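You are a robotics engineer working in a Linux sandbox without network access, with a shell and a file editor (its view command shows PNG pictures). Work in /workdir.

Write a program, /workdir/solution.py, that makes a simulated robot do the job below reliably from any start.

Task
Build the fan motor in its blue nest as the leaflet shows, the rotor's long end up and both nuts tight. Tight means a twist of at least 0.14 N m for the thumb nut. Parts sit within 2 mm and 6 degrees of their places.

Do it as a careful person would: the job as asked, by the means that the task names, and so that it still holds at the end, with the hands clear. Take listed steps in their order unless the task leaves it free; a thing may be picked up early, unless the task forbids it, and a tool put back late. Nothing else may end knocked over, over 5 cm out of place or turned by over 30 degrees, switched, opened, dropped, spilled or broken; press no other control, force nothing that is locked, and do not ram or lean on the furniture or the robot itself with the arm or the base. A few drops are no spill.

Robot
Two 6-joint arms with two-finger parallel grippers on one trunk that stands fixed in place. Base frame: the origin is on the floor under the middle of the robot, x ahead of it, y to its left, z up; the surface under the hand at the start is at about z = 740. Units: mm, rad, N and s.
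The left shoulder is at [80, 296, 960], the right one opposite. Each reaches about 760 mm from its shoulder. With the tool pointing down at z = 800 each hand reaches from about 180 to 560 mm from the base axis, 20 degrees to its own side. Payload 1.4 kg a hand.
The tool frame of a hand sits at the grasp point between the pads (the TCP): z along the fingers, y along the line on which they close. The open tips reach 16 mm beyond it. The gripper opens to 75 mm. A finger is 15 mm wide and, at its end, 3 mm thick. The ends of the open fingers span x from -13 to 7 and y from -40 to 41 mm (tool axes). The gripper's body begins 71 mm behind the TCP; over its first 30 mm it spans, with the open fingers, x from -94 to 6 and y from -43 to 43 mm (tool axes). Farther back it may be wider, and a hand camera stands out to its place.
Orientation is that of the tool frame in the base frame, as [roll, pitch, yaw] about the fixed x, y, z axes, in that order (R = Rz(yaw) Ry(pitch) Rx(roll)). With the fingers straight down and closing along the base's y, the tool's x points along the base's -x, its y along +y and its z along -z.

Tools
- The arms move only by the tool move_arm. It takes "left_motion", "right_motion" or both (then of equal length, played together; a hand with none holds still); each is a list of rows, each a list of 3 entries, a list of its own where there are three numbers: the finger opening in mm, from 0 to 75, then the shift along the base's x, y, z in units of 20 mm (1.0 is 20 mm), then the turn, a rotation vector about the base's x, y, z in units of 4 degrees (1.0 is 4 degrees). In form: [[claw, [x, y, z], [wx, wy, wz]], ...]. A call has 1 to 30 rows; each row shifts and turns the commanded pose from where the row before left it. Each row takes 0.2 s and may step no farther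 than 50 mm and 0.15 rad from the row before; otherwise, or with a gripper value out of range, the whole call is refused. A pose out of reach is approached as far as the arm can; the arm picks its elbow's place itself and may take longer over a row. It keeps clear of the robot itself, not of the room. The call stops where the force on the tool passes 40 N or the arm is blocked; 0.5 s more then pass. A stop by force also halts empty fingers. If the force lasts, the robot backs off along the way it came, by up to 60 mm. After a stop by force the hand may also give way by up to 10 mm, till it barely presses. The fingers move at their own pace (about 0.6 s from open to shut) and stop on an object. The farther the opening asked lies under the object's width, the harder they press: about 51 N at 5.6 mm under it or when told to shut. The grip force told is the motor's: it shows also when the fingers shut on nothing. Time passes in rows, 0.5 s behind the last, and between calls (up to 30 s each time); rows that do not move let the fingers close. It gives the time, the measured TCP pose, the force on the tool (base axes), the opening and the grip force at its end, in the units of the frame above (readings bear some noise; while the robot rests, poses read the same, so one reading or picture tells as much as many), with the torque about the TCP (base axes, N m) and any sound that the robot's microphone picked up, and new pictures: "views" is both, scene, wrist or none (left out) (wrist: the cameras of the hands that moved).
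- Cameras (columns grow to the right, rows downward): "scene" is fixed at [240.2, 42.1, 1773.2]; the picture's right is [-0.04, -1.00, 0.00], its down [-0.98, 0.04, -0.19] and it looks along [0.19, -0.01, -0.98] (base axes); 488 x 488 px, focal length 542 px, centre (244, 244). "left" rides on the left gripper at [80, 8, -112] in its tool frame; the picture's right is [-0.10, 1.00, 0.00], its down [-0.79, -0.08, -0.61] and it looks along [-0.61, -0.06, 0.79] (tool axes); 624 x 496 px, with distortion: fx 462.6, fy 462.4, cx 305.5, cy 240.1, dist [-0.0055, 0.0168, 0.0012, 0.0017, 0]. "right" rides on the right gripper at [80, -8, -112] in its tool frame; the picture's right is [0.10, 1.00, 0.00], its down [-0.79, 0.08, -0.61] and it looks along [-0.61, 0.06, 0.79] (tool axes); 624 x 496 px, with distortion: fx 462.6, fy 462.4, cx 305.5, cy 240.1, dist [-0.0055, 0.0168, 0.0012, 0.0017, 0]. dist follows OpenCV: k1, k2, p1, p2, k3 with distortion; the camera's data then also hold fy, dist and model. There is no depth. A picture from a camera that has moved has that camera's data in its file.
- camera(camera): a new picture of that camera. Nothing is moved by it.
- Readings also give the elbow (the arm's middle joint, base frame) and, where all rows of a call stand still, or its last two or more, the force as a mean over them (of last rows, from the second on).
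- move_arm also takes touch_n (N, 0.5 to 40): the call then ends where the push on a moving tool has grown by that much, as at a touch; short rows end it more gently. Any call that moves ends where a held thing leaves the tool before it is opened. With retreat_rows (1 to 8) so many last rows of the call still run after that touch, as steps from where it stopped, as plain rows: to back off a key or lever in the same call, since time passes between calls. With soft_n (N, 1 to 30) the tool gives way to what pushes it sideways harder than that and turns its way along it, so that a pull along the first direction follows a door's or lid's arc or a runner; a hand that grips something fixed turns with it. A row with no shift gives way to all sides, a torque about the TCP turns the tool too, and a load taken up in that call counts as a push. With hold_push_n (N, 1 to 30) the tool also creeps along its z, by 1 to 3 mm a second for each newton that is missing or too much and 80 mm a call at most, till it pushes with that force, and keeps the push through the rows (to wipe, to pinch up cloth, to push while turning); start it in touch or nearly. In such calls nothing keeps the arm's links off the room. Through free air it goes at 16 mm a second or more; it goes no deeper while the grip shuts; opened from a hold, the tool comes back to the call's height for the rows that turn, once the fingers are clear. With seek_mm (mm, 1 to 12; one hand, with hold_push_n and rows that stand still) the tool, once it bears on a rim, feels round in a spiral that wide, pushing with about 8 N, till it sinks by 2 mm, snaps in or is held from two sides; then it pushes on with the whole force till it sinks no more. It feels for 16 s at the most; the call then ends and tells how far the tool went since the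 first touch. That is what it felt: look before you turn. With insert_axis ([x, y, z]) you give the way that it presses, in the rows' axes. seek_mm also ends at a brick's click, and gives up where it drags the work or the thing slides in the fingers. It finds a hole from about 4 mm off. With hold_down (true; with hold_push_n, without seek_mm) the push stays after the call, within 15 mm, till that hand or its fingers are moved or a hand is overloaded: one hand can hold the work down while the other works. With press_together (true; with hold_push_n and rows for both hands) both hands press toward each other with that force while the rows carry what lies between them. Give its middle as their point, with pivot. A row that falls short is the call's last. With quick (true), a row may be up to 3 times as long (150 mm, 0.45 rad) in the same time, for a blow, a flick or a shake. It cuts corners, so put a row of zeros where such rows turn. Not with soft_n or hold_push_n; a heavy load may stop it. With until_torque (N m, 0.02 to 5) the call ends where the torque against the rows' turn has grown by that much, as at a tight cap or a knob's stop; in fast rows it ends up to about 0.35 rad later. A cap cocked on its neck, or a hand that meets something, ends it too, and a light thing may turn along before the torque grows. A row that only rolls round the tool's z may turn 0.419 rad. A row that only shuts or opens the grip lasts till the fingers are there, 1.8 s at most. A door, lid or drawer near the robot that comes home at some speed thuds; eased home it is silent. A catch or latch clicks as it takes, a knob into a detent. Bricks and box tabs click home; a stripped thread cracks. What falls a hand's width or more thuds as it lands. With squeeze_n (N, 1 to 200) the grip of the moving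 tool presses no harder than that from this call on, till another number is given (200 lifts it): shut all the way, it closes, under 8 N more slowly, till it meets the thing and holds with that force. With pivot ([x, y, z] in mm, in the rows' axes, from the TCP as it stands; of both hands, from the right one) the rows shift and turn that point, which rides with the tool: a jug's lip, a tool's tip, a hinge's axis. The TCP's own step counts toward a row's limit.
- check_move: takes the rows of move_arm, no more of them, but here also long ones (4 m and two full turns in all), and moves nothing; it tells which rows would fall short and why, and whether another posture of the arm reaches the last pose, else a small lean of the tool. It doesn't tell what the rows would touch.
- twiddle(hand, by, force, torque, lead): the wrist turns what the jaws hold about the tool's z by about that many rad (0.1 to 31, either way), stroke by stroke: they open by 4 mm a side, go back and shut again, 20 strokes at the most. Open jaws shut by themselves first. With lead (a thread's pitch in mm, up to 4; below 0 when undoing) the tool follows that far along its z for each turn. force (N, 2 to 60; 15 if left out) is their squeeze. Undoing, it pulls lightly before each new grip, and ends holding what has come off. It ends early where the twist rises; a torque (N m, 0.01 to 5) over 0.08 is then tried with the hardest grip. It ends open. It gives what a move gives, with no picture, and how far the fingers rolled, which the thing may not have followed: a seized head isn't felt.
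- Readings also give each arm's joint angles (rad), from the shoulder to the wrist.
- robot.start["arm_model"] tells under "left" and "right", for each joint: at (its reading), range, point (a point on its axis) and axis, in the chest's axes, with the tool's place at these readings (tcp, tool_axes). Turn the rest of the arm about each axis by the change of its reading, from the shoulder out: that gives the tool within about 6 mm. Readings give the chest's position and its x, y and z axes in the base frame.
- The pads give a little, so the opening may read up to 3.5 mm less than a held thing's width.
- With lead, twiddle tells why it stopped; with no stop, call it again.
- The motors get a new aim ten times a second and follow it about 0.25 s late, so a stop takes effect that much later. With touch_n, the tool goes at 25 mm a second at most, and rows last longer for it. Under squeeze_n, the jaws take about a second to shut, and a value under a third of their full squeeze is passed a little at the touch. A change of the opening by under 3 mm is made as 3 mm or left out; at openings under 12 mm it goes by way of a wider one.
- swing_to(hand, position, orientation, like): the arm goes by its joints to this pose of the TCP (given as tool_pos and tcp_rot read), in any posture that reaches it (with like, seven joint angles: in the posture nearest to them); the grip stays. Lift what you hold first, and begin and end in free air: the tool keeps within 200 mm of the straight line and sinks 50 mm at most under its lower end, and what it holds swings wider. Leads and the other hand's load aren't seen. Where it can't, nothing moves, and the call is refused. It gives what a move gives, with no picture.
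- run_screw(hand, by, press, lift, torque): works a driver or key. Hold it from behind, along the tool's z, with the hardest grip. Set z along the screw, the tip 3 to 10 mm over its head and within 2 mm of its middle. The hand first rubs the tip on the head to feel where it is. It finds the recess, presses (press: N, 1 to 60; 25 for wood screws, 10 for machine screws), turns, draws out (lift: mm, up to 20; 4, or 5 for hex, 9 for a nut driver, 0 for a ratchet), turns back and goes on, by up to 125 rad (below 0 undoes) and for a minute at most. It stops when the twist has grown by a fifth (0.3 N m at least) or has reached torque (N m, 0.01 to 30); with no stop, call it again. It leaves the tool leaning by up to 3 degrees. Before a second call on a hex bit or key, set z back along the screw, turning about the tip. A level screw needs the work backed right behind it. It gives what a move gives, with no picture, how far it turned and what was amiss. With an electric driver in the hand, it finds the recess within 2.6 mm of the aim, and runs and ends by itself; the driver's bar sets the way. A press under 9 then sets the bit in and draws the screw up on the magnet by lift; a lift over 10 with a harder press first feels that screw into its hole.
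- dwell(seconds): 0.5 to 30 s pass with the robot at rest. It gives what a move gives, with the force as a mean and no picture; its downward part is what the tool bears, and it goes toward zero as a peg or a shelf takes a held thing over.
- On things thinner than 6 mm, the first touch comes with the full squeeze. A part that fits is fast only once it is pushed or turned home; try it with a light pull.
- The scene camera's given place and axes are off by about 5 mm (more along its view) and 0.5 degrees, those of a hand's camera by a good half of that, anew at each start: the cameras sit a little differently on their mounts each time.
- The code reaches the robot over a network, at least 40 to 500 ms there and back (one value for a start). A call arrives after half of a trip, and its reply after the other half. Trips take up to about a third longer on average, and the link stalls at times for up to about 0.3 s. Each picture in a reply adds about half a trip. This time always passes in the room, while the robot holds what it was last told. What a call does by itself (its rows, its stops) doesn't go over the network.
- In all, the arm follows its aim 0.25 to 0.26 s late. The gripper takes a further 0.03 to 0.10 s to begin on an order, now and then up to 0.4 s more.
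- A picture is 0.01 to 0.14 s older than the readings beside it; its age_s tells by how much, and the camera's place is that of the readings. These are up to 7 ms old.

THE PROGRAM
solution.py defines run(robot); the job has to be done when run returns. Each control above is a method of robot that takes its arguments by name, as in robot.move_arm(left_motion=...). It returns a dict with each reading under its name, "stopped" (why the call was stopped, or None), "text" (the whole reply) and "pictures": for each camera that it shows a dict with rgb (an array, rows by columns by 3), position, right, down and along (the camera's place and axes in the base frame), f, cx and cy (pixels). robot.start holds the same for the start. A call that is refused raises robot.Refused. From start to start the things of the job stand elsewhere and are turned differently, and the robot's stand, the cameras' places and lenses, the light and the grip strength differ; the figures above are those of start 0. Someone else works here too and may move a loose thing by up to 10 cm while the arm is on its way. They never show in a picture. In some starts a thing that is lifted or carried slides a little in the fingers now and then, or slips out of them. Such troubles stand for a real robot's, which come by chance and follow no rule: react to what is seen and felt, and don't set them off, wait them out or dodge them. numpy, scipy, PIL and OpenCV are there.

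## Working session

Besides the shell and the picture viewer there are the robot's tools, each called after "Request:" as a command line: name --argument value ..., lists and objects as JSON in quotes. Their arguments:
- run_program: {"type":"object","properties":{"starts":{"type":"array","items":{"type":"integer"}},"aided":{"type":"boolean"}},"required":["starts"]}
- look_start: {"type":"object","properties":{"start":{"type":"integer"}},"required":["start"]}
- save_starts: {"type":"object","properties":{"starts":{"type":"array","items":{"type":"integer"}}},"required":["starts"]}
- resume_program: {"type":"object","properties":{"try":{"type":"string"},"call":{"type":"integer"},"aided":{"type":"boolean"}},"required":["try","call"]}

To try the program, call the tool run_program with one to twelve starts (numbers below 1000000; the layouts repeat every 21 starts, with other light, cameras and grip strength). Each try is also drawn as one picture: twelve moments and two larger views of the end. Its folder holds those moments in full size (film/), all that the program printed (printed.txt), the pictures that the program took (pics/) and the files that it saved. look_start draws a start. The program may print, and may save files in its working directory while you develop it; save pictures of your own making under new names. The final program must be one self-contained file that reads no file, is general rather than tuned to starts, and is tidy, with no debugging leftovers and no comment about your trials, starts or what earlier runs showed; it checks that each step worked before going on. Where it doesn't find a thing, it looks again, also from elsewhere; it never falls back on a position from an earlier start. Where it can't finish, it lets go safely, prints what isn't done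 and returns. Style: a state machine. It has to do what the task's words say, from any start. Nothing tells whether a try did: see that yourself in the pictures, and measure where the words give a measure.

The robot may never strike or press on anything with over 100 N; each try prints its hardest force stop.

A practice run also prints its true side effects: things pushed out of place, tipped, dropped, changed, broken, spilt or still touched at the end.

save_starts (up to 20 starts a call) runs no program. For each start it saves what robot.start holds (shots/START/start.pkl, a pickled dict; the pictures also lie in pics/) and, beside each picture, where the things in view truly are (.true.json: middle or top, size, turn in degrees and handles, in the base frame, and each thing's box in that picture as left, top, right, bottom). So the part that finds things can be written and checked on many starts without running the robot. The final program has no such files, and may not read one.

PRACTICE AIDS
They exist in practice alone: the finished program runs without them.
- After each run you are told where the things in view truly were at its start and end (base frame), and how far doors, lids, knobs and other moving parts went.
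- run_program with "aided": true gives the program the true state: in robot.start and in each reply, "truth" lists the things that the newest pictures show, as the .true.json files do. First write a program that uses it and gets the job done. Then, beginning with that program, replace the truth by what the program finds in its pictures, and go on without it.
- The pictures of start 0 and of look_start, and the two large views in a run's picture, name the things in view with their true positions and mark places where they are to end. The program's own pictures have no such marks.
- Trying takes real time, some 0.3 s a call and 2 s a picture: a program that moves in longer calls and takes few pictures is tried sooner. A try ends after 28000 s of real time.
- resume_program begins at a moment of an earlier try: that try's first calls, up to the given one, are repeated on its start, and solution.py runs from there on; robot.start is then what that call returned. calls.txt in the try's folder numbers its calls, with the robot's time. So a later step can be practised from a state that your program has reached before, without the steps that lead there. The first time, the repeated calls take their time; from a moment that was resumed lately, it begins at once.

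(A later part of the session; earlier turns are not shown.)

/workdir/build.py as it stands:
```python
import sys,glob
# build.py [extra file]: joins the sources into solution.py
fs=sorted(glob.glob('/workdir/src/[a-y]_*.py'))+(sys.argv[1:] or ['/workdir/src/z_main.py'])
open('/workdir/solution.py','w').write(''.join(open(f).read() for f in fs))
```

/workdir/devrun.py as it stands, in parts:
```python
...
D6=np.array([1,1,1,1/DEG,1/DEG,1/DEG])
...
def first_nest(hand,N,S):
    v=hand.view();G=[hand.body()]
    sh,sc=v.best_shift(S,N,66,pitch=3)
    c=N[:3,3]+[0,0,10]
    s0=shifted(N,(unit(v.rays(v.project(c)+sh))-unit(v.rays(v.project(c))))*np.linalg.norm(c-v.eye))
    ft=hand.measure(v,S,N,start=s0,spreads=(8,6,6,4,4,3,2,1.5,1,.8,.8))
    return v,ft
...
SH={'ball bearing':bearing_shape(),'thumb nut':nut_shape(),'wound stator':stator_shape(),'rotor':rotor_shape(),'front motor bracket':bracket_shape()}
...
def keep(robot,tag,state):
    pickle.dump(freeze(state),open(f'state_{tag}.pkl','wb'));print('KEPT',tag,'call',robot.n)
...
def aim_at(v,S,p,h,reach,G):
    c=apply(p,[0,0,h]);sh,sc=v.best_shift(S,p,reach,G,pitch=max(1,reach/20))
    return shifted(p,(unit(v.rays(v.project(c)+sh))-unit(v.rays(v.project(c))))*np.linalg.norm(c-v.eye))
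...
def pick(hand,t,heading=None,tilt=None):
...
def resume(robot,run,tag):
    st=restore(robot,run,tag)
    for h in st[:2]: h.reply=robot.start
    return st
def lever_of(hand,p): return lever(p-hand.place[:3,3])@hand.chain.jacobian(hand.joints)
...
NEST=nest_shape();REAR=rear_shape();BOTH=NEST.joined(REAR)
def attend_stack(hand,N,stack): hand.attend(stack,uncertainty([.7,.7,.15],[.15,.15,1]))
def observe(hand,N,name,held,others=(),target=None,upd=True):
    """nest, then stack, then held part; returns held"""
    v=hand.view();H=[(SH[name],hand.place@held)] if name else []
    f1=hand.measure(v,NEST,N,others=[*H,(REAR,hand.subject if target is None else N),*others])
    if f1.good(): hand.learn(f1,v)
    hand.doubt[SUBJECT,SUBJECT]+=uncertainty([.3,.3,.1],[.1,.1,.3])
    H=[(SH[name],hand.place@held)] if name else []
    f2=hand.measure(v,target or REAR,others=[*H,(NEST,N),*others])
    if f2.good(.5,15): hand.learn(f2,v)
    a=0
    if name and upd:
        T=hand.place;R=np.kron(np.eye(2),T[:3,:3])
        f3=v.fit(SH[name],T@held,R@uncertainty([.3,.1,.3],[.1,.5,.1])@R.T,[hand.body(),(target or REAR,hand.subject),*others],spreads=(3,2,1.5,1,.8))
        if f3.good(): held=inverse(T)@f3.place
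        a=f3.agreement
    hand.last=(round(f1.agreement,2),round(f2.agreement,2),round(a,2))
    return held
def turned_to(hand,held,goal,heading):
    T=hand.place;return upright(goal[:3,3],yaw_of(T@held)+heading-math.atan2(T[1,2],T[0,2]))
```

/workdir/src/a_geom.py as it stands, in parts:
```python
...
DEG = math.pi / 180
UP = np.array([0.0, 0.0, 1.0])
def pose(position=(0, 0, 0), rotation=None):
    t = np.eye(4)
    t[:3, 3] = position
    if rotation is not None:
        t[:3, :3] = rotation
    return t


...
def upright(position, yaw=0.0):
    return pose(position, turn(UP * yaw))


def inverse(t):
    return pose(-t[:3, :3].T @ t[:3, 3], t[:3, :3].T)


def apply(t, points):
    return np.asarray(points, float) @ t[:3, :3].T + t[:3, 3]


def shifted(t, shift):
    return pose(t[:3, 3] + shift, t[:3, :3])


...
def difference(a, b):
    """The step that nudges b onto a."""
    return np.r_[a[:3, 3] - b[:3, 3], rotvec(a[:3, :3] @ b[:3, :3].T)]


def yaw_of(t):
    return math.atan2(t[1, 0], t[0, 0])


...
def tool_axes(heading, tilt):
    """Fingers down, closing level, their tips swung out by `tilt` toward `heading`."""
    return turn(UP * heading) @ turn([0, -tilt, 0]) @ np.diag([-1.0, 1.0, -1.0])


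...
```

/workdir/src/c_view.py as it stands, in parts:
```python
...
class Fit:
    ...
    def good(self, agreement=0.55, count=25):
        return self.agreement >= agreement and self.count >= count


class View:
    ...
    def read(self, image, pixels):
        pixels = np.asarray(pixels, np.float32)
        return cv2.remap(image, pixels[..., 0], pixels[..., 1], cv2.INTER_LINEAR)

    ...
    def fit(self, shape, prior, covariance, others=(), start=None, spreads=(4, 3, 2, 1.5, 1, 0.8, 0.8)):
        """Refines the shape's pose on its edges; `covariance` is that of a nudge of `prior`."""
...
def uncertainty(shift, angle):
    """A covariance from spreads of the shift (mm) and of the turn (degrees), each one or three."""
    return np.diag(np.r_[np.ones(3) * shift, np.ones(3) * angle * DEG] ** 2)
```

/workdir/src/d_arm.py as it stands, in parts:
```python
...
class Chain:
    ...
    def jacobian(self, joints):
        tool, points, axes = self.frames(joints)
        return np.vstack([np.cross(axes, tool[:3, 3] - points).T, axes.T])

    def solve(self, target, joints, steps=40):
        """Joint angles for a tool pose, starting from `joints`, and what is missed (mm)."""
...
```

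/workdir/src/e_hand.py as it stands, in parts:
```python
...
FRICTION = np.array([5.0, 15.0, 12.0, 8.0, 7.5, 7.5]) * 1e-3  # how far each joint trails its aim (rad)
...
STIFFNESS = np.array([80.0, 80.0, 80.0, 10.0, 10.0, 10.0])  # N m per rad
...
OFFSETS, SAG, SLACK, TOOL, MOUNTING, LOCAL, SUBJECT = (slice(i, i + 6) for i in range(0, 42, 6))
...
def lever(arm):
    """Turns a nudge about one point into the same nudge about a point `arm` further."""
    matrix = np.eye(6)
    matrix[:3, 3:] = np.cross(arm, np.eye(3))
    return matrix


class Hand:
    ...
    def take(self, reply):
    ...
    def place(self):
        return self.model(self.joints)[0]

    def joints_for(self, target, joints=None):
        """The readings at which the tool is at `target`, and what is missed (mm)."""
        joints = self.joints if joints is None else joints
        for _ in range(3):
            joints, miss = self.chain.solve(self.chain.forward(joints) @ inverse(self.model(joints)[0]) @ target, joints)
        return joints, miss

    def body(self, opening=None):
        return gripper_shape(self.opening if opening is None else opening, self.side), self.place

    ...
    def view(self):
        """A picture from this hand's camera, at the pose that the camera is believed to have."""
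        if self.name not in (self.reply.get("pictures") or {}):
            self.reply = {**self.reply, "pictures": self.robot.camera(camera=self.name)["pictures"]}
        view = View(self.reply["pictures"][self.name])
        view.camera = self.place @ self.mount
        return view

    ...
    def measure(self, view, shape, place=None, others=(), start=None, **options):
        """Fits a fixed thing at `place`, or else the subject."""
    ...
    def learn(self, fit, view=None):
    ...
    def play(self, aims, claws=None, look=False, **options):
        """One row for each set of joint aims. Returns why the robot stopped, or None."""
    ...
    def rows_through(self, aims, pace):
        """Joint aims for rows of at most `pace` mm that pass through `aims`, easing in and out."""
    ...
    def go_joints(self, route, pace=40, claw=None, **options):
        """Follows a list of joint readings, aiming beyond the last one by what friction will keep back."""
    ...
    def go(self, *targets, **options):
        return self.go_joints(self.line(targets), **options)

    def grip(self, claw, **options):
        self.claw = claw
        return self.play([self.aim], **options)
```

View /workdir/tmp/t.png

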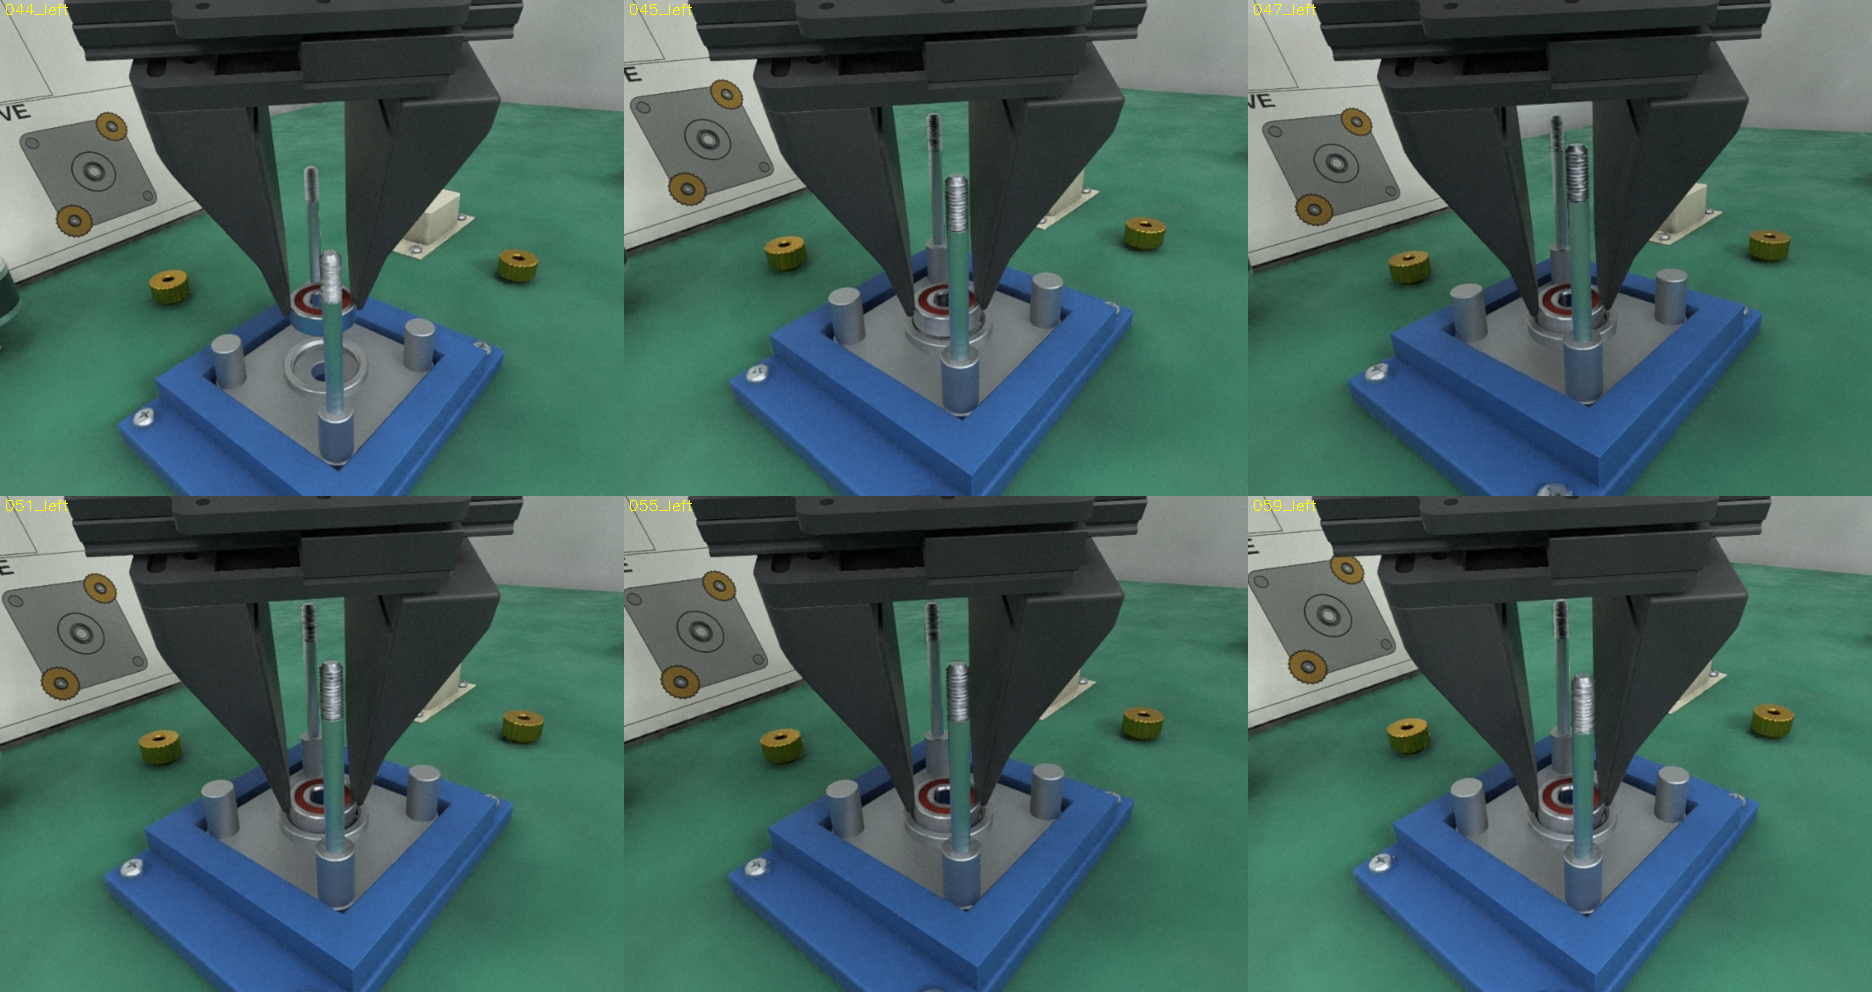

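View /workdir/runs/013_start0/film.png

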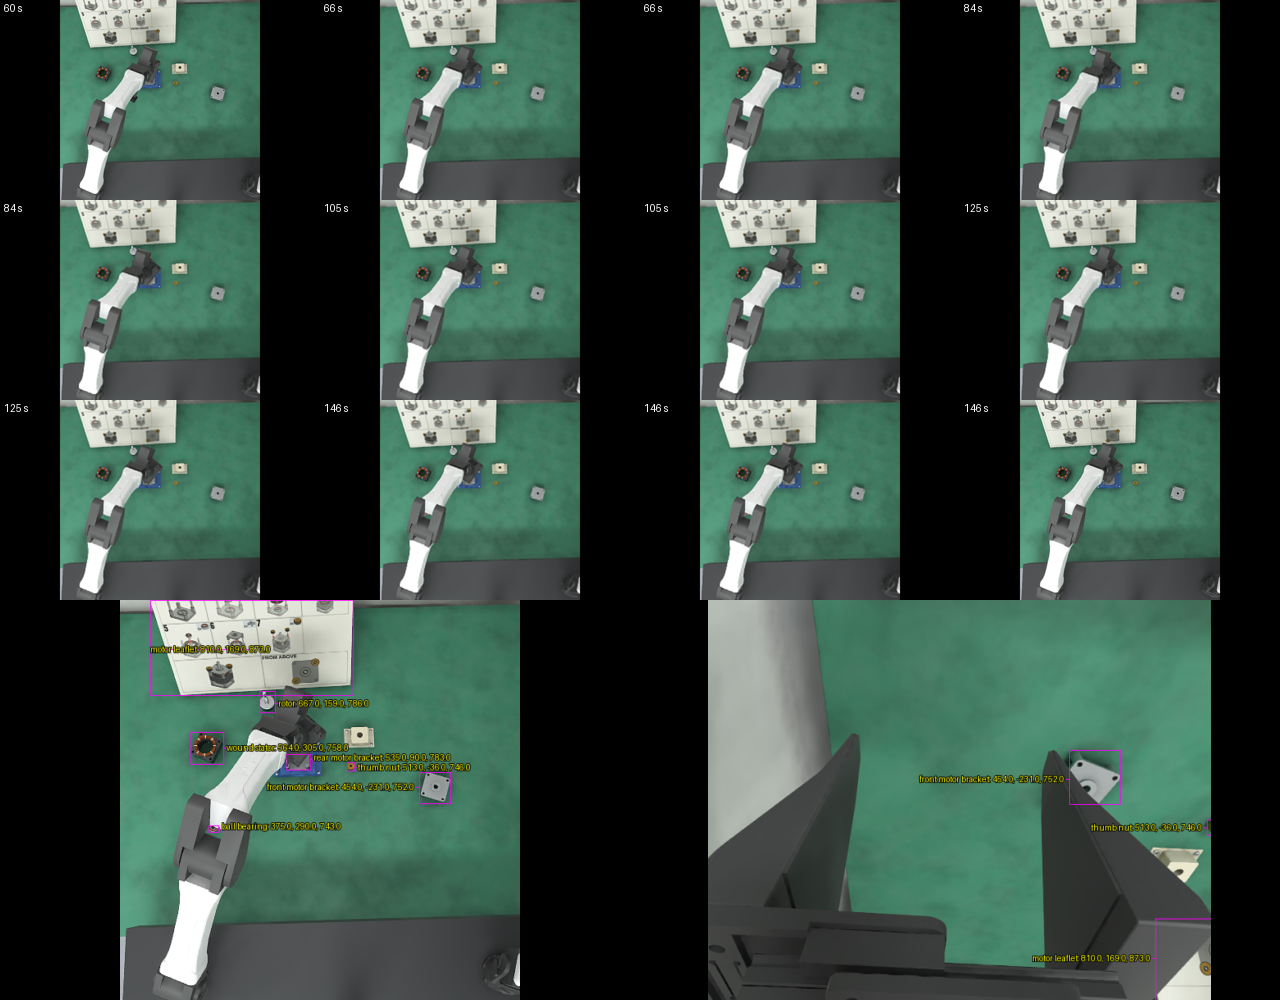

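```bash
cd /workdir && cat >> devrun.py <<'E'
def sync(hand,robot):
    hand.take(robot.start);hand.command=hand.read;hand.aim=hand.joints
def loose_fit(hand,name,guess,cov,others=()):
    v=hand.view();ft=v.fit(SH[name],guess,cov,[hand.body(),*others]);return ft
E
cat > exp5.py <<'E'
def main(robot):
    L,R,tr,N,held,goal=resume(robot,'009_start0','b1');name='ball bearing'
    attend_stack(L,N,N)
    L.go(shifted(L.place,UP*25));goal=turned_to(L,held,goal,-45*DEG)
    L.go(shifted(goal,UP*20)@inverse(held),pace=15,look=True);held=observe(L,N,name,held)
    L.go(shifted(goal,[0,0,7])@inverse(held),pace=8,look=True);held=observe(L,N,name,held)
    print('from',difference(L.place@held,goal)*D6,L.last)
    L.free=False;q=L.joints.copy()
    for F in (1,2,4):
        J=lever_of(L,(L.place@held)[:3,3]);qg=L.joints_for(shifted(goal,UP*2)@inverse(held))[0]
        aim=qg-L.droop+J[2]*-F*1e-3/STIFFNESS+FRICTION*np.sign(qg-q)
        L.play(L.rows_through([aim],3),look=True);held=observe(L,N,name,held)
        print(F,'to',difference(L.place@held,goal)*D6,L.last,L.reply['left_ft_force'],'stack',difference(L.subject,N)*D6,'corner',apply(L.place,[6.5,0,16.4])[2]-740)
    p=L.place@held
    L.play([L.joints-L.droop]*2)
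    L.grip(28,look=True);observe(L,N,None,None)
    ft=loose_fit(L,name,p,uncertainty(2,2),[(REAR,L.subject)]);print('released',ft.agreement,difference(ft.place,goal)*D6,'corner',apply(L.place,[6.5,0,16.4])[2]-740)
    L.go(shifted(L.place,UP*15),pace=10,look=True);observe(L,N,None,None)
    ft=loose_fit(L,name,ft.place,uncertainty(2,2),[(REAR,L.subject)]);print('raised',ft.agreement,difference(ft.place,goal)*D6)
    keep(robot,'b1r',(L,R,tr,N,goal))
E
python build.py devrun.py exp5.py
```

```text
(no output)
```

Request:
resume_program --try "009_start0" --call 31 --aided true

```text
start 0: the program ran to its end; ended at 76 s after 9 calls; force stops 0; side effects: none; picture: runs/014_start0/film.png
truly, at the start (base frame, mm): ball bearing middle [375.0, 290.0, 743.0], turned 59.0 degrees; ball bearing middle [471.0, 242.0, 743.0], turned 153.0 degrees; wound stator middle [564.0, 305.0, 758.0], turned -24.0 degrees; rotor middle [667.0, 159.0, 786.0], turned -28.0 degrees; front motor bracket middle [454.0, -231.0, 752.0], turned 71.0 degrees; thumb nut middle [640.0, 85.0, 746.0], turned -143.0 degrees; thumb nut middle [513.0, -36.0, 746.0], turned 20.0 degrees; rear motor bracket middle [535.0, 90.0, 783.0], turned -90.0 degrees
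truly, at the end (base frame, mm): ball bearing middle [536.0, 90.0, 761.0], turned 117.0 degrees; wound stator middle [564.0, 305.0, 758.0], turned -24.0 degrees; rotor middle [667.0, 159.0, 786.0], turned -28.0 degrees; front motor bracket middle [454.0, -231.0, 752.0], turned 71.0 degrees; thumb nut middle [640.0, 85.0, 746.0], turned -143.0 degrees; thumb nut middle [513.0, -36.0, 746.0], turned 20.0 degrees; rear motor bracket middle [535.0, 90.0, 783.0], turned -90.0 degrees; motor leaflet middle [810.0, 169.0, 873.0], turned -88.0 degrees
from [-1.56  0.92  5.75 -0.06  0.19 -0.3 ] (0.96, 0.9, 0.97)
1 to [ 0.81  0.05  3.3  -0.02  0.12 -0.06] (0.96, 0.89, 0.91) [-5.8, 2.4, 2.1] stack [ 0.37 -0.36 -0.15  0.01 -0.08  0.23] corner 19.736549869918576
2 to [ 0.85 -0.16  3.21  0.08  0.08  0.11] (0.96, 0.91, 0.89) [-1.2, 1.7, 4.0] stack [ 0.43 -0.53 -0.2  -0.02 -0.08  0.19] corner 19.63572282284963
4 to [ 0.98 -0.24  2.87  0.02  0.08  0.29] (0.96, 0.89, 0.93) [-1.8, 1.5, 5.6] stack [ 0.45 -0.39 -0.26 -0.07 -0.09  0.15] corner 19.281549434118006
released 0.9130434782608695 [ 1.45 -0.55  2.72 -0.31  0.29  0.29] corner 19.63962567319686
raised 0.9565217391304348 [ 1.1  -0.35  2.95 -0.14  0.33  0.29]
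KEPT b1r call 9
```

```bash
cd /workdir && ls tmp | tr '\n' ' '; ls runs; cat crop.py; ls runs/014_start0/pics/*.png; python - <<'E'
import cv2,glob,numpy as np
f=sorted(glob.glob('/workdir/runs/014_start0/pics/*left.png'))
a=cv2.imread(f[-1])[::-1,::-1][270:400,250:400];b=cv2.imread(f[-8])[::-1,::-1][280:410,250:400]
cv2.imwrite('/workdir/tmp/a.png',cv2.resize(np.hstack([a,b]),None,fx=6,fy=6,interpolation=cv2.INTER_CUBIC))
E
```

```text
a.png b.png cal.pkl cal2.pkl fD.pkl fit_bearing.png fit_bracket.png fit_nut.png fit_rotor.png fit_stator.png m0.png m12.png m18.png m6.png obs.pkl t.png v_1.png v_2.png v_3.png 002_start1
003_start0
004_start9
005_start0
005_start2
005_start4
006_start2
007_start0
008_start0
009_start0
010_start0
011_start0
012_start0
013_start0
014_start0
import sys,cv2,numpy as np
# crop.py out scale (file x0 y0 x1 y1)...   coords in the upright (rotated) picture
out,sc=sys.argv[1],float(sys.argv[2]);a=sys.argv[3:];ims=[]
for i in range(0,len(a),5):
    im=cv2.imread(a[i]);
    if 'scene' not in a[i] and '/v_' not in a[i]: im=im[::-1,::-1]
    x0,y0,x1,y1=map(int,a[i+1:i+5])
    c=cv2.resize(im[y0:y1,x0:x1],None,fx=sc,fy=sc,interpolation=cv2.INTER_CUBIC)
    c=(255*(c/255.)**0.8).astype(np.uint8)
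    for x in range((x0+19)//20*20,x1,20):
        cv2.line(c,(int((x-x0+.5)*sc),0),(int((x-x0+.5)*sc),6),(0,255,255),1);cv2.putText(c,str(x),(int((x-x0)*sc)-10,18),0,0.35,(0,255,255),1)
    for y in range((y0+19)//20*20,y1,20):
        cv2.line(c,(0,int((y-y0+.5)*sc)),(6,int((y-y0+.5)*sc)),(0,255,255),1);cv2.putText(c,str(y),(8,int((y-y0)*sc)+5),0,0.35,(0,255,255),1)
    ims.append(c)
H=max(i.shape[0] for i in ims)
cv2.imwrite(out,np.hstack([np.pad(i,((0,H-i.shape[0]),(0,4),(0,0))) for i in ims]))
runs/014_start0/pics/042_left.png
runs/014_start0/pics/044_left.png
runs/014_start0/pics/045_left.png
runs/014_start0/pics/047_left.png
runs/014_start0/pics/048_left.png
runs/014_start0/pics/049_left.png
runs/014_start0/pics/052_left.png
runs/014_start0/pics/053_left.png
```

View /workdir/tmp/a.png

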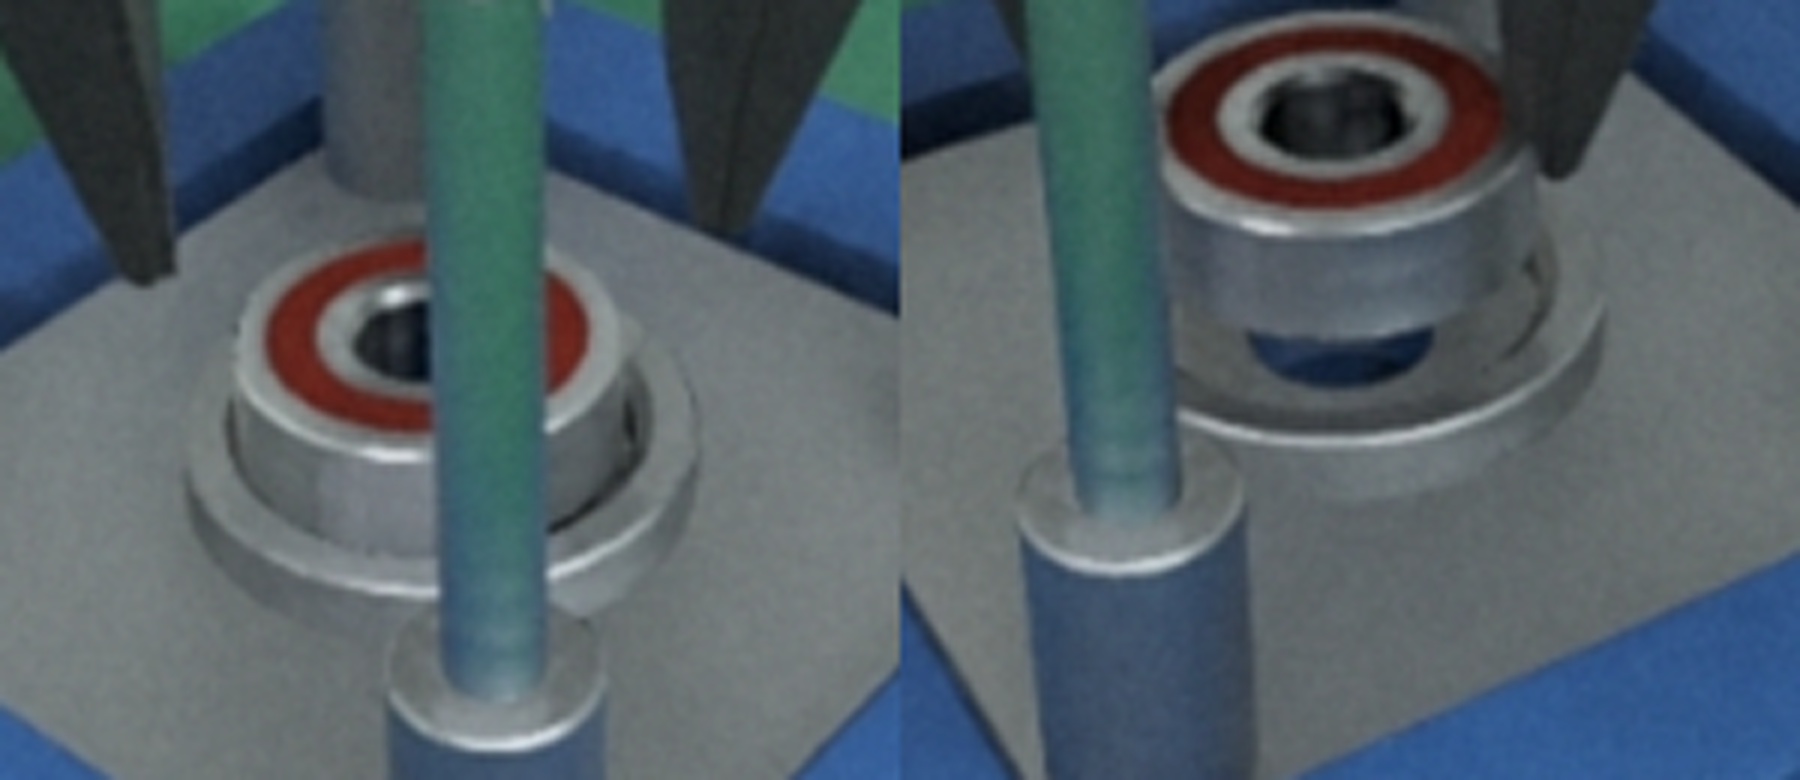

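```bash
cd /workdir && cat >> devrun.py <<'E'
def extra(r): return [l for l in r['text'].split('\n') if not l.startswith(('left','right','chest','time_s'))]
def big_observe(hand,N):
    v,ft=first_nest(hand,N,BOTH)
    if ft.good(): hand.learn(ft,v)
    return ft
E
cat > exp5.py <<'E'
def main(robot):
    L,R,tr,N,goal=resume(robot,'014_start0','b1r');name='ball bearing'
    b=shifted(goal,[1.1,-.35,3]);Rt=tool_axes(-45*DEG,22*DEG)
    T=pose(b[:3,3]+UP*7-Rt@[6.5,0,16.4],Rt);L.free=True
    L.go(shifted(T,UP*4),claw=12,pace=8,look=True);observe(L,N,None,None);print(difference(L.place,T)*D6,L.opening)
    L.go(shifted(T,UP*2),pace=8,look=True);observe(L,N,None,None);print(difference(L.place,T)*D6,L.opening)
    L.free=False
    for F in (2,5,10,15,20,26):
        J=lever_of(L,apply(L.place,[6.5,0,16.4]));qg=L.joints_for(T)[0] if F==2 else qg
        aim=qg-L.droop+J[2]*-F*1e-3/STIFFNESS
        st=L.play(L.rows_through([aim],6),look=True);pred=L.place;L.doubt[LOCAL,LOCAL]+=uncertainty(2,.5)
        observe(L,N,None,None)
        ft=loose_fit(L,name,b,uncertainty(2,2),[(REAR,L.subject)]);b=ft.place
        print(F,st,extra(L.reply),'bearing',round(ft.agreement,2),difference(b,goal)*D6,L.last,L.reply['left_ft_force'],'tool',difference(L.place,T)*D6,'flex',difference(L.place,pred)*D6,'dq',(L.joints-qg)*1e3)
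    L.play(L.rows_through([qg-L.droop],10))
    L.go(shifted(T,UP*15),pace=10,look=True);observe(L,N,None,None)
    ft=loose_fit(L,name,ft.place,uncertainty(2,2),[(REAR,L.subject)]);print('raised',ft.agreement,difference(ft.place,goal)*D6)
    keep(robot,'b1p',(L,R,tr,N,goal))
E
python build.py devrun.py exp5.py
```

```text
(no output)
```

Request:
resume_program --try "014_start0" --call 40 --aided true

```text
start 0: the program ran to its end; ended at 96 s after 10 calls; force stops 0; side effects: none; picture: runs/015_start0/film.png
truly, at the start (base frame, mm): ball bearing middle [375.0, 290.0, 743.0], turned 59.0 degrees; ball bearing middle [471.0, 242.0, 743.0], turned 153.0 degrees; wound stator middle [564.0, 305.0, 758.0], turned -24.0 degrees; rotor middle [667.0, 159.0, 786.0], turned -28.0 degrees; front motor bracket middle [454.0, -231.0, 752.0], turned 71.0 degrees; thumb nut middle [640.0, 85.0, 746.0], turned -143.0 degrees; thumb nut middle [513.0, -36.0, 746.0], turned 20.0 degrees; rear motor bracket middle [535.0, 90.0, 783.0], turned -90.0 degrees
truly, at the end (base frame, mm): ball bearing middle [375.0, 290.0, 743.0], turned 59.0 degrees; ball bearing middle [535.0, 90.0, 757.0], turned 117.0 degrees; wound stator middle [564.0, 305.0, 758.0], turned -24.0 degrees; rotor middle [667.0, 159.0, 786.0], turned -28.0 degrees; front motor bracket middle [454.0, -231.0, 752.0], turned 71.0 degrees; thumb nut middle [640.0, 85.0, 746.0], turned -143.0 degrees; thumb nut middle [513.0, -36.0, 746.0], turned 20.0 degrees; rear motor bracket middle [535.0, 90.0, 783.0], turned -90.0 degrees; motor leaflet middle [810.0, 169.0, 873.0], turned -88.0 degrees
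[ 1.22 -0.32  5.42 -0.43 -0.33  0.09] 12.4
[ 1.18  0.04  3.92 -0.11 -0.3   0.05] 12.4
2 None [] bearing 0.93 [0.65 0.21 3.27 0.29 0.09 0.  ] (0.96, 0.87, 0) [0.9, -0.5, 2.7] tool [-1.16  1.07  1.42  0.21  0.3   0.08] flex [-0.2  -0.11  0.12 -0.03  0.04 -0.01] dq [-0.65 -2.49 -2.03 10.48  2.24  1.25]
5 None [] bearing 0.9 [ 0.37  0.43  3.09  0.29 -0.26 -0.  ] (0.95, 0.86, 0) [4.2, -1.3, 5.9] tool [-1.22  0.99  0.82  0.17  0.23  0.05] flex [-0.1   0.03  0.57  0.01 -0.04 -0.02] dq [-1.23 -0.82  1.04  5.64  0.31  1.37]
10 None [] bearing 0.76 [-0.59  1.09  3.14 -1.52 -0.14 -0.01] (0.97, 0.86, 0) [0.2, -0.3, 9.4] tool [-1.71  1.26  0.14  0.26  0.3   0.06] flex [ 0.74 -0.36  1.58 -0.05 -0.19 -0.01] dq [-0.82  2.19  3.99  5.06  1.69  1.51]
15 None [] bearing 0.91 [-1.21  0.77  1.   -0.11 -0.35 -0.  ] (0.66, 0.8, 0) [-0.2, 0.1, 12.5] tool [-2.67  1.07 -1.74  0.33 -0.25  0.04] flex [ 0.25 -0.5   1.71 -0.06 -0.84  0.  ] dq [-0.21  8.4   6.5   1.9   1.58  1.49]
20 None [] bearing 0.89 [-1.98  0.7   0.66  0.38 -0.44 -0.  ] (0.59, 0.82, 0) [0.8, 0.0, 17.3] tool [-3.31  0.87 -2.18  0.34  0.34 -0.02] flex [ 0.4  -0.11  1.78 -0.17  0.15 -0.  ] dq [ 0.86 15.66 -0.56  9.01  1.89  1.7 ]
26 None [] bearing 0.25 [-2.02  1.07  0.52  0.99 -0.42 -0.  ] (0.31, 0.42, 0) [0.8, -1.1, 22.3] tool [-5.38  1.76 -5.31  0.54  0.83 -0.02] flex [0. 0. 0. 0. 0. 0.] dq [-0.08 20.28  3.37 10.68  0.78  1.51]
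raised 0.1834862385321101 [-1.34  0.45  0.97  1.21  0.03  0.  ]
KEPT b1p call 10
```

```bash
cd /workdir && python - <<'E'
s=open('devrun.py').read()
s=s.replace("""    f1=hand.measure(v,NEST,N,others=[*H,(REAR,hand.subject if target is None else N),*others])
""","""    O=[*H,(REAR,hand.subject if target is None else N),*others]
    f1=hand.measure(v,NEST,N,others=O)
    if not f1.good(.8):
        hand.doubt[LOCAL,LOCAL]+=uncertainty(3,.7)
        f0=hand.measure(v,NEST,N,others=O,start=aim_at(v,NEST,N,10,30,[hand.body(),*O]),spreads=(6,6,4,4,3,2,1.5,1,.8,.8))
        if f0.agreement>f1.agreement: f1=f0
        else: f1=hand.measure(v,NEST,N,others=O)
""")
open('devrun.py','w').write(s)
E
cat >> devrun.py <<'E'
def rel(hand,held,goal): return difference(hand.place@held,goal)*D6
def push_aim(hand,q,point,force):
    return q-hand.droop+(lever(point-hand.place[:3,3])@hand.chain.jacobian(q))[:3].T@np.asarray(force,float)*1e-3/STIFFNESS
def hover(hand,N,name,held,goal,tol=.4,tries=10,**kw):
    """goal() gives the wanted pose of the part"""
    for k in range(tries):
        held=observe(hand,N,name,held,**kw);e=difference(goal(),hand.place@held)
        print('   hover',e*D6,hand.last)
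        if abs(e[2])>1.5 or np.abs(e[3:]).max()>.8*DEG or np.linalg.norm(e[:2])>4:
            hand.go(goal()@inverse(held),pace=6,look=True);continue
        J=lever_of(hand,(hand.place@held)[:3,3])[:2,3:5];dq=np.linalg.solve(J,e[:2]);act=np.abs(dq)*np.linalg.norm(J,axis=0)>tol
        if not act.any(): break
        q=hand.joints.copy();q[3:5]+=dq*act;hand.go_joints([q],look=True)
    return held
E
cat > exp5.py <<'E'
def main(robot):
    L,R,tr,N,goal=resume(robot,'015_start0','b1p');name='wound stator'
    observe(L,N,None,None);stack=L.subject;print('stack',difference(stack,N)*D6,L.last)
    L.free=True;L.go(shifted(L.place,UP*80));L.grip(75)
    held=pick(L,[t for t in tr if t['name']==name][0],heading=-24*DEG,tilt=25*DEG)
    attend_stack(L,N,stack);k=round((yaw_of(L.place@held)-math.atan2(L.place[1,2],L.place[0,2]))/(math.pi/2))
    G=lambda z:L.subject@upright([0,0,z],k*math.pi/2)
    L.go(pose([*L.place[:2,3],880],L.place[:3,:3]),G(100)@inverse(held),look=True);held=observe(L,N,name,held)
    held=hover(L,N,name,held,lambda:G(70.5+3))
    keep(robot,'st',(L,R,tr,N,held,k))
E
python build.py devrun.py exp5.py
```

```text
(no output)
```

Request:
resume_program --try "015_start0" --call 50 --aided true

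```text
start 0: the program ran to its end; ended at 136 s after 25 calls; force stops 0; side effects: mo stator is still touched; picture: runs/016_start0/film.png
truly, at the start (base frame, mm): ball bearing middle [375.0, 290.0, 743.0], turned 59.0 degrees; ball bearing middle [471.0, 242.0, 743.0], turned 153.0 degrees; wound stator middle [564.0, 305.0, 758.0], turned -24.0 degrees; rotor middle [667.0, 159.0, 786.0], turned -28.0 degrees; front motor bracket middle [454.0, -231.0, 752.0], turned 71.0 degrees; thumb nut middle [640.0, 85.0, 746.0], turned -143.0 degrees; thumb nut middle [513.0, -36.0, 746.0], turned 20.0 degrees; rear motor bracket middle [535.0, 90.0, 783.0], turned -90.0 degrees
truly, at the end (base frame, mm): ball bearing middle [535.0, 90.0, 757.0], turned 117.0 degrees; wound stator middle [535.0, 90.0, 832.0], turned 0.0 degrees; rotor middle [667.0, 159.0, 786.0], turned -28.0 degrees; front motor bracket middle [454.0, -231.0, 752.0], turned 71.0 degrees; thumb nut middle [513.0, -36.0, 746.0], turned 20.0 degrees; rear motor bracket middle [535.0, 90.0, 783.0], turned -90.0 degrees; motor leaflet middle [810.0, 169.0, 873.0], turned -88.0 degrees
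stack [ 0.26 -0.26 -0.17  0.14 -0.33  1.02] (0.93, 0.63, 0)
  see 0.91 329 [ 0.77  2.85  1.46  0.29 -0.02 -0.38] [564.34 306.59 740.02]
  see 0.91 326 [-0.25 -0.6   0.19  0.08  0.09  0.05] [564.09 306.03 740.02]
  see 0.89 311 [ 0.09 -0.18  0.08  0.01  0.   -0.06] [564.14 305.98 740.03]
  miss [ 0.17  2.57  1.93  0.02 -0.16  0.04]
  see 0.89 310 [-0.04 -0.04  0.07 -0.01 -0.01 -0.  ] [564.12 305.97 740.03]
  miss [ 0.52  1.11 -1.59 -0.03  0.17 -0.03]
  see 0.88 308 [ 0.31 -0.33  0.61 -0.01 -0.03 -0.03] [564.2  305.86 740.03]
  miss [ 0.16  0.37 -2.28  0.19 -0.06 -0.09]
  see 0.91 313 [ 0.05  0.09  0.07  0.01 -0.   -0.02] [564.19 305.87 740.03]
  miss [-0.64  0.09  0.1   0.08  0.07  0.07]
  closed 57.8 51.1 [-1.71  0.43  0.62  0.7  -0.4  -0.41]
  held 0.91 311 change [-0.18 -0.13 -0.1  -0.02 -0.07  0.09] at [ 4.96  0.01 29.17] open 57.8
  held 0.88 311 change [ 0.01 -0.04  0.01 -0.01  0.02 -0.05] at [ 4.97 -0.02 29.18] open 57.8
  lift miss [-0.05 12.42  9.51  7.75 -0.45  1.66]
  lift miss [0.15 8.93 9.62 4.31 0.56 0.06]
  lift miss [-0.02  8.74 -2.2   6.39  4.5   0.02]
  lift miss [ 0.12 -7.79  0.91 -4.9   0.36  0.06]
  droop change [ 0.89 17.   14.47 12.8   0.   -0.38] JtF [-0.    4.39  2.52  0.38  0.13 -0.01] [1.1, 1.2, -0.3]
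   hover [  8.44   3.2  -18.49  -0.08  -1.72  -0.19] (0.95, 0.81, 0.88)
   hover [ 4.94 -0.35  1.78 -0.24 -0.89 -0.05] (0.98, 0.79, 0.89)
   hover [ 1.88 -1.37  2.58 -0.44 -0.51  0.05] (0.91, 0.81, 0.88)
   hover [ 0.61  0.18  2.15  0.14 -0.22  0.01] (0.92, 0.79, 0.88)
   hover [ 0.61 -0.09 -1.71  0.17 -0.01  0.22] (0.96, 0.77, 0.88)
   hover [-0.89 -0.48 -1.66  0.16  0.27  0.04] (0.91, 0.83, 0.89)
   hover [-0.45 -1.2  -1.06 -0.06  0.25 -0.08] (0.94, 0.79, 0.86)
   hover [ 1.14 -0.76 -0.52  0.07 -0.35  0.04] (0.88, 0.86, 0.87)
   hover [ 1.18 -0.75 -0.77  0.07 -0.34  0.02] (0.91, 0.83, 0.88)
   hover [ 1.23 -0.75 -0.83  0.07 -0.4   0.01] (0.91, 0.82, 0.88)
KEPT st call 25
```

```bash
cd /workdir && cat > exp5.py <<'E'
def main(robot):
    L,R,tr,N,held,k=resume(robot,'016_start0','st');name='wound stator'
    G=lambda z,off=(0,0):shifted(L.subject@upright([0,0,z],k*math.pi/2),[*off,0])
    rng=np.random.default_rng(0)
    for i in range(10):
        off=rng.uniform(-1.5,1.5,2)*(i>0)
        L.free=True;L.go(G(76,off)@inverse(held),pace=6,look=True);held=observe(L,N,name,held)
        L.go(G(72.5,off)@inverse(held),pace=3,look=True);held=observe(L,N,name,held);a=rel(L,held,G(70.5))
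        L.free=False;L.go(shifted(L.place,UP*(-a[2]-6)),pace=1.5,look=True);held=observe(L,N,name,held)
        print(off,'from',a,'to',rel(L,held,G(70.5)),L.last,'stack',difference(L.subject,N)[[0,1,5]]*D6[[0,1,5]],L.reply['left_ft_force'])
        L.go(shifted(L.place,UP*12),pace=3)
E
python build.py devrun.py exp5.py; tail -1 runs/016_start0/calls.txt
```

```text
75 135.7 s move_arm
```

Request:
resume_program --try "016_start0" --call 75 --aided true

```text
start 0: the program ran to its end; ended at 240 s after 40 calls; force stops 0; side effects: mo stator is still touched; picture: runs/017_start0/film.png
truly, at the start (base frame, mm): ball bearing middle [375.0, 290.0, 743.0], turned 59.0 degrees; ball bearing middle [471.0, 242.0, 743.0], turned 153.0 degrees; wound stator middle [564.0, 305.0, 758.0], turned -24.0 degrees; rotor middle [667.0, 159.0, 786.0], turned -28.0 degrees; front motor bracket middle [454.0, -231.0, 752.0], turned 71.0 degrees; thumb nut middle [640.0, 85.0, 746.0], turned -143.0 degrees; thumb nut middle [513.0, -36.0, 746.0], turned 20.0 degrees; rear motor bracket middle [535.0, 90.0, 783.0], turned -90.0 degrees
truly, at the end (base frame, mm): ball bearing middle [535.0, 90.0, 757.0], turned 117.0 degrees; wound stator middle [534.0, 90.0, 837.0], turned 0.0 degrees; rotor middle [667.0, 159.0, 786.0], turned -28.0 degrees; front motor bracket middle [454.0, -231.0, 752.0], turned 71.0 degrees; thumb nut middle [513.0, -36.0, 746.0], turned 20.0 degrees; rear motor bracket middle [535.0, 90.0, 783.0], turned -90.0 degrees; motor leaflet middle [810.0, 169.0, 873.0], turned -88.0 degrees
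[ 0. -0.] from [ 0.44  0.4  -0.89  0.    0.18  0.03] to [ 0.67  0.35 -3.61  0.02  0.22  0.04] (0.96, 0.82, 0.89) stack [ 0.97 -0.13  0.24] [1.1, -0.8, -2.1]
[-1.38 -1.45] from [-1.84  0.03  1.19  0.12  0.13  0.06] to [-0.71  0.15 -6.36 -0.07 -0.07  0.16] (0.98, 0.82, 0.9) stack [-0.01 -0.14  0.37] [-1.6, 1.1, -3.4]
[0.94 1.24] from [ 0.91  0.71  1.3  -0.18 -0.1  -0.  ] to [ 0.34  0.7  -2.66 -0.15 -0.23  0.02] (0.97, 0.82, 0.9) stack [ 0.86 -0.13  0.37] [-0.7, 0.4, -1.2]
[0.32 0.69] from [ 0.58  1.17  2.09  0.02 -0.08 -0.03] to [ 0.59  0.68 -3.14 -0.01  0.12 -0.02] (0.92, 0.83, 0.9) stack [0.35 0.47 0.18] [-0.4, 0.1, -1.5]
[0.13 1.31] from [-0.86  3.31  0.31  0.16  0.13  0.19] to [ 0.69  2.7  -0.02  0.08 -0.12  0.05] (0.89, 0.84, 0.88) stack [0.09 0.45 0.11] [4.1, -2.8, 0.9]
[ 0.95 -1.49] from [ 2.21 -0.01  0.17 -0.05  0.08  0.52] to [ 2.96 -0.29  0.04 -0.12 -0.07  0.47] (0.93, 0.81, 0.9) stack [0.02 0.49 0.15] [1.0, -1.0, 0.3]
[ 1.07 -1.4 ] from [ 2.07 -1.7   3.9  -0.08 -0.31 -0.05] to [ 2.38 -1.85 -0.08  0.   -0.21 -0.1 ] (0.89, 0.81, 0.87) stack [-0.16  0.48  0.16] [1.7, 0.1, 1.0]
[ 0.69 -0.97] from [-0.16 -0.99  1.1  -0.07  0.03  0.  ] to [-0.34 -0.17 -4.8  -0.03  0.22 -0.1 ] (0.97, 0.8, 0.89) stack [-0.2  -0.02  0.23] [-0.3, -0.6, -2.5]
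[1.09 0.12] from [ 1.03  0.99  2.87  0.17 -0.06  0.02] to [ 2.43  0.49 -0.15  0.15 -0.12  0.  ] (0.88, 0.85, 0.86) stack [-0.38 -0.08  0.15] [-2.1, 0.5, 1.1]
[-0.6  -0.23] from [-0.73  0.55  0.65 -0.13  0.13  0.06] to [-0.69  0.4  -4.12 -0.1   0.11  0.08] (0.96, 0.77, 0.89) stack [-0.39 -0.04  0.15] [-1.4, 0.8, -1.8]
```

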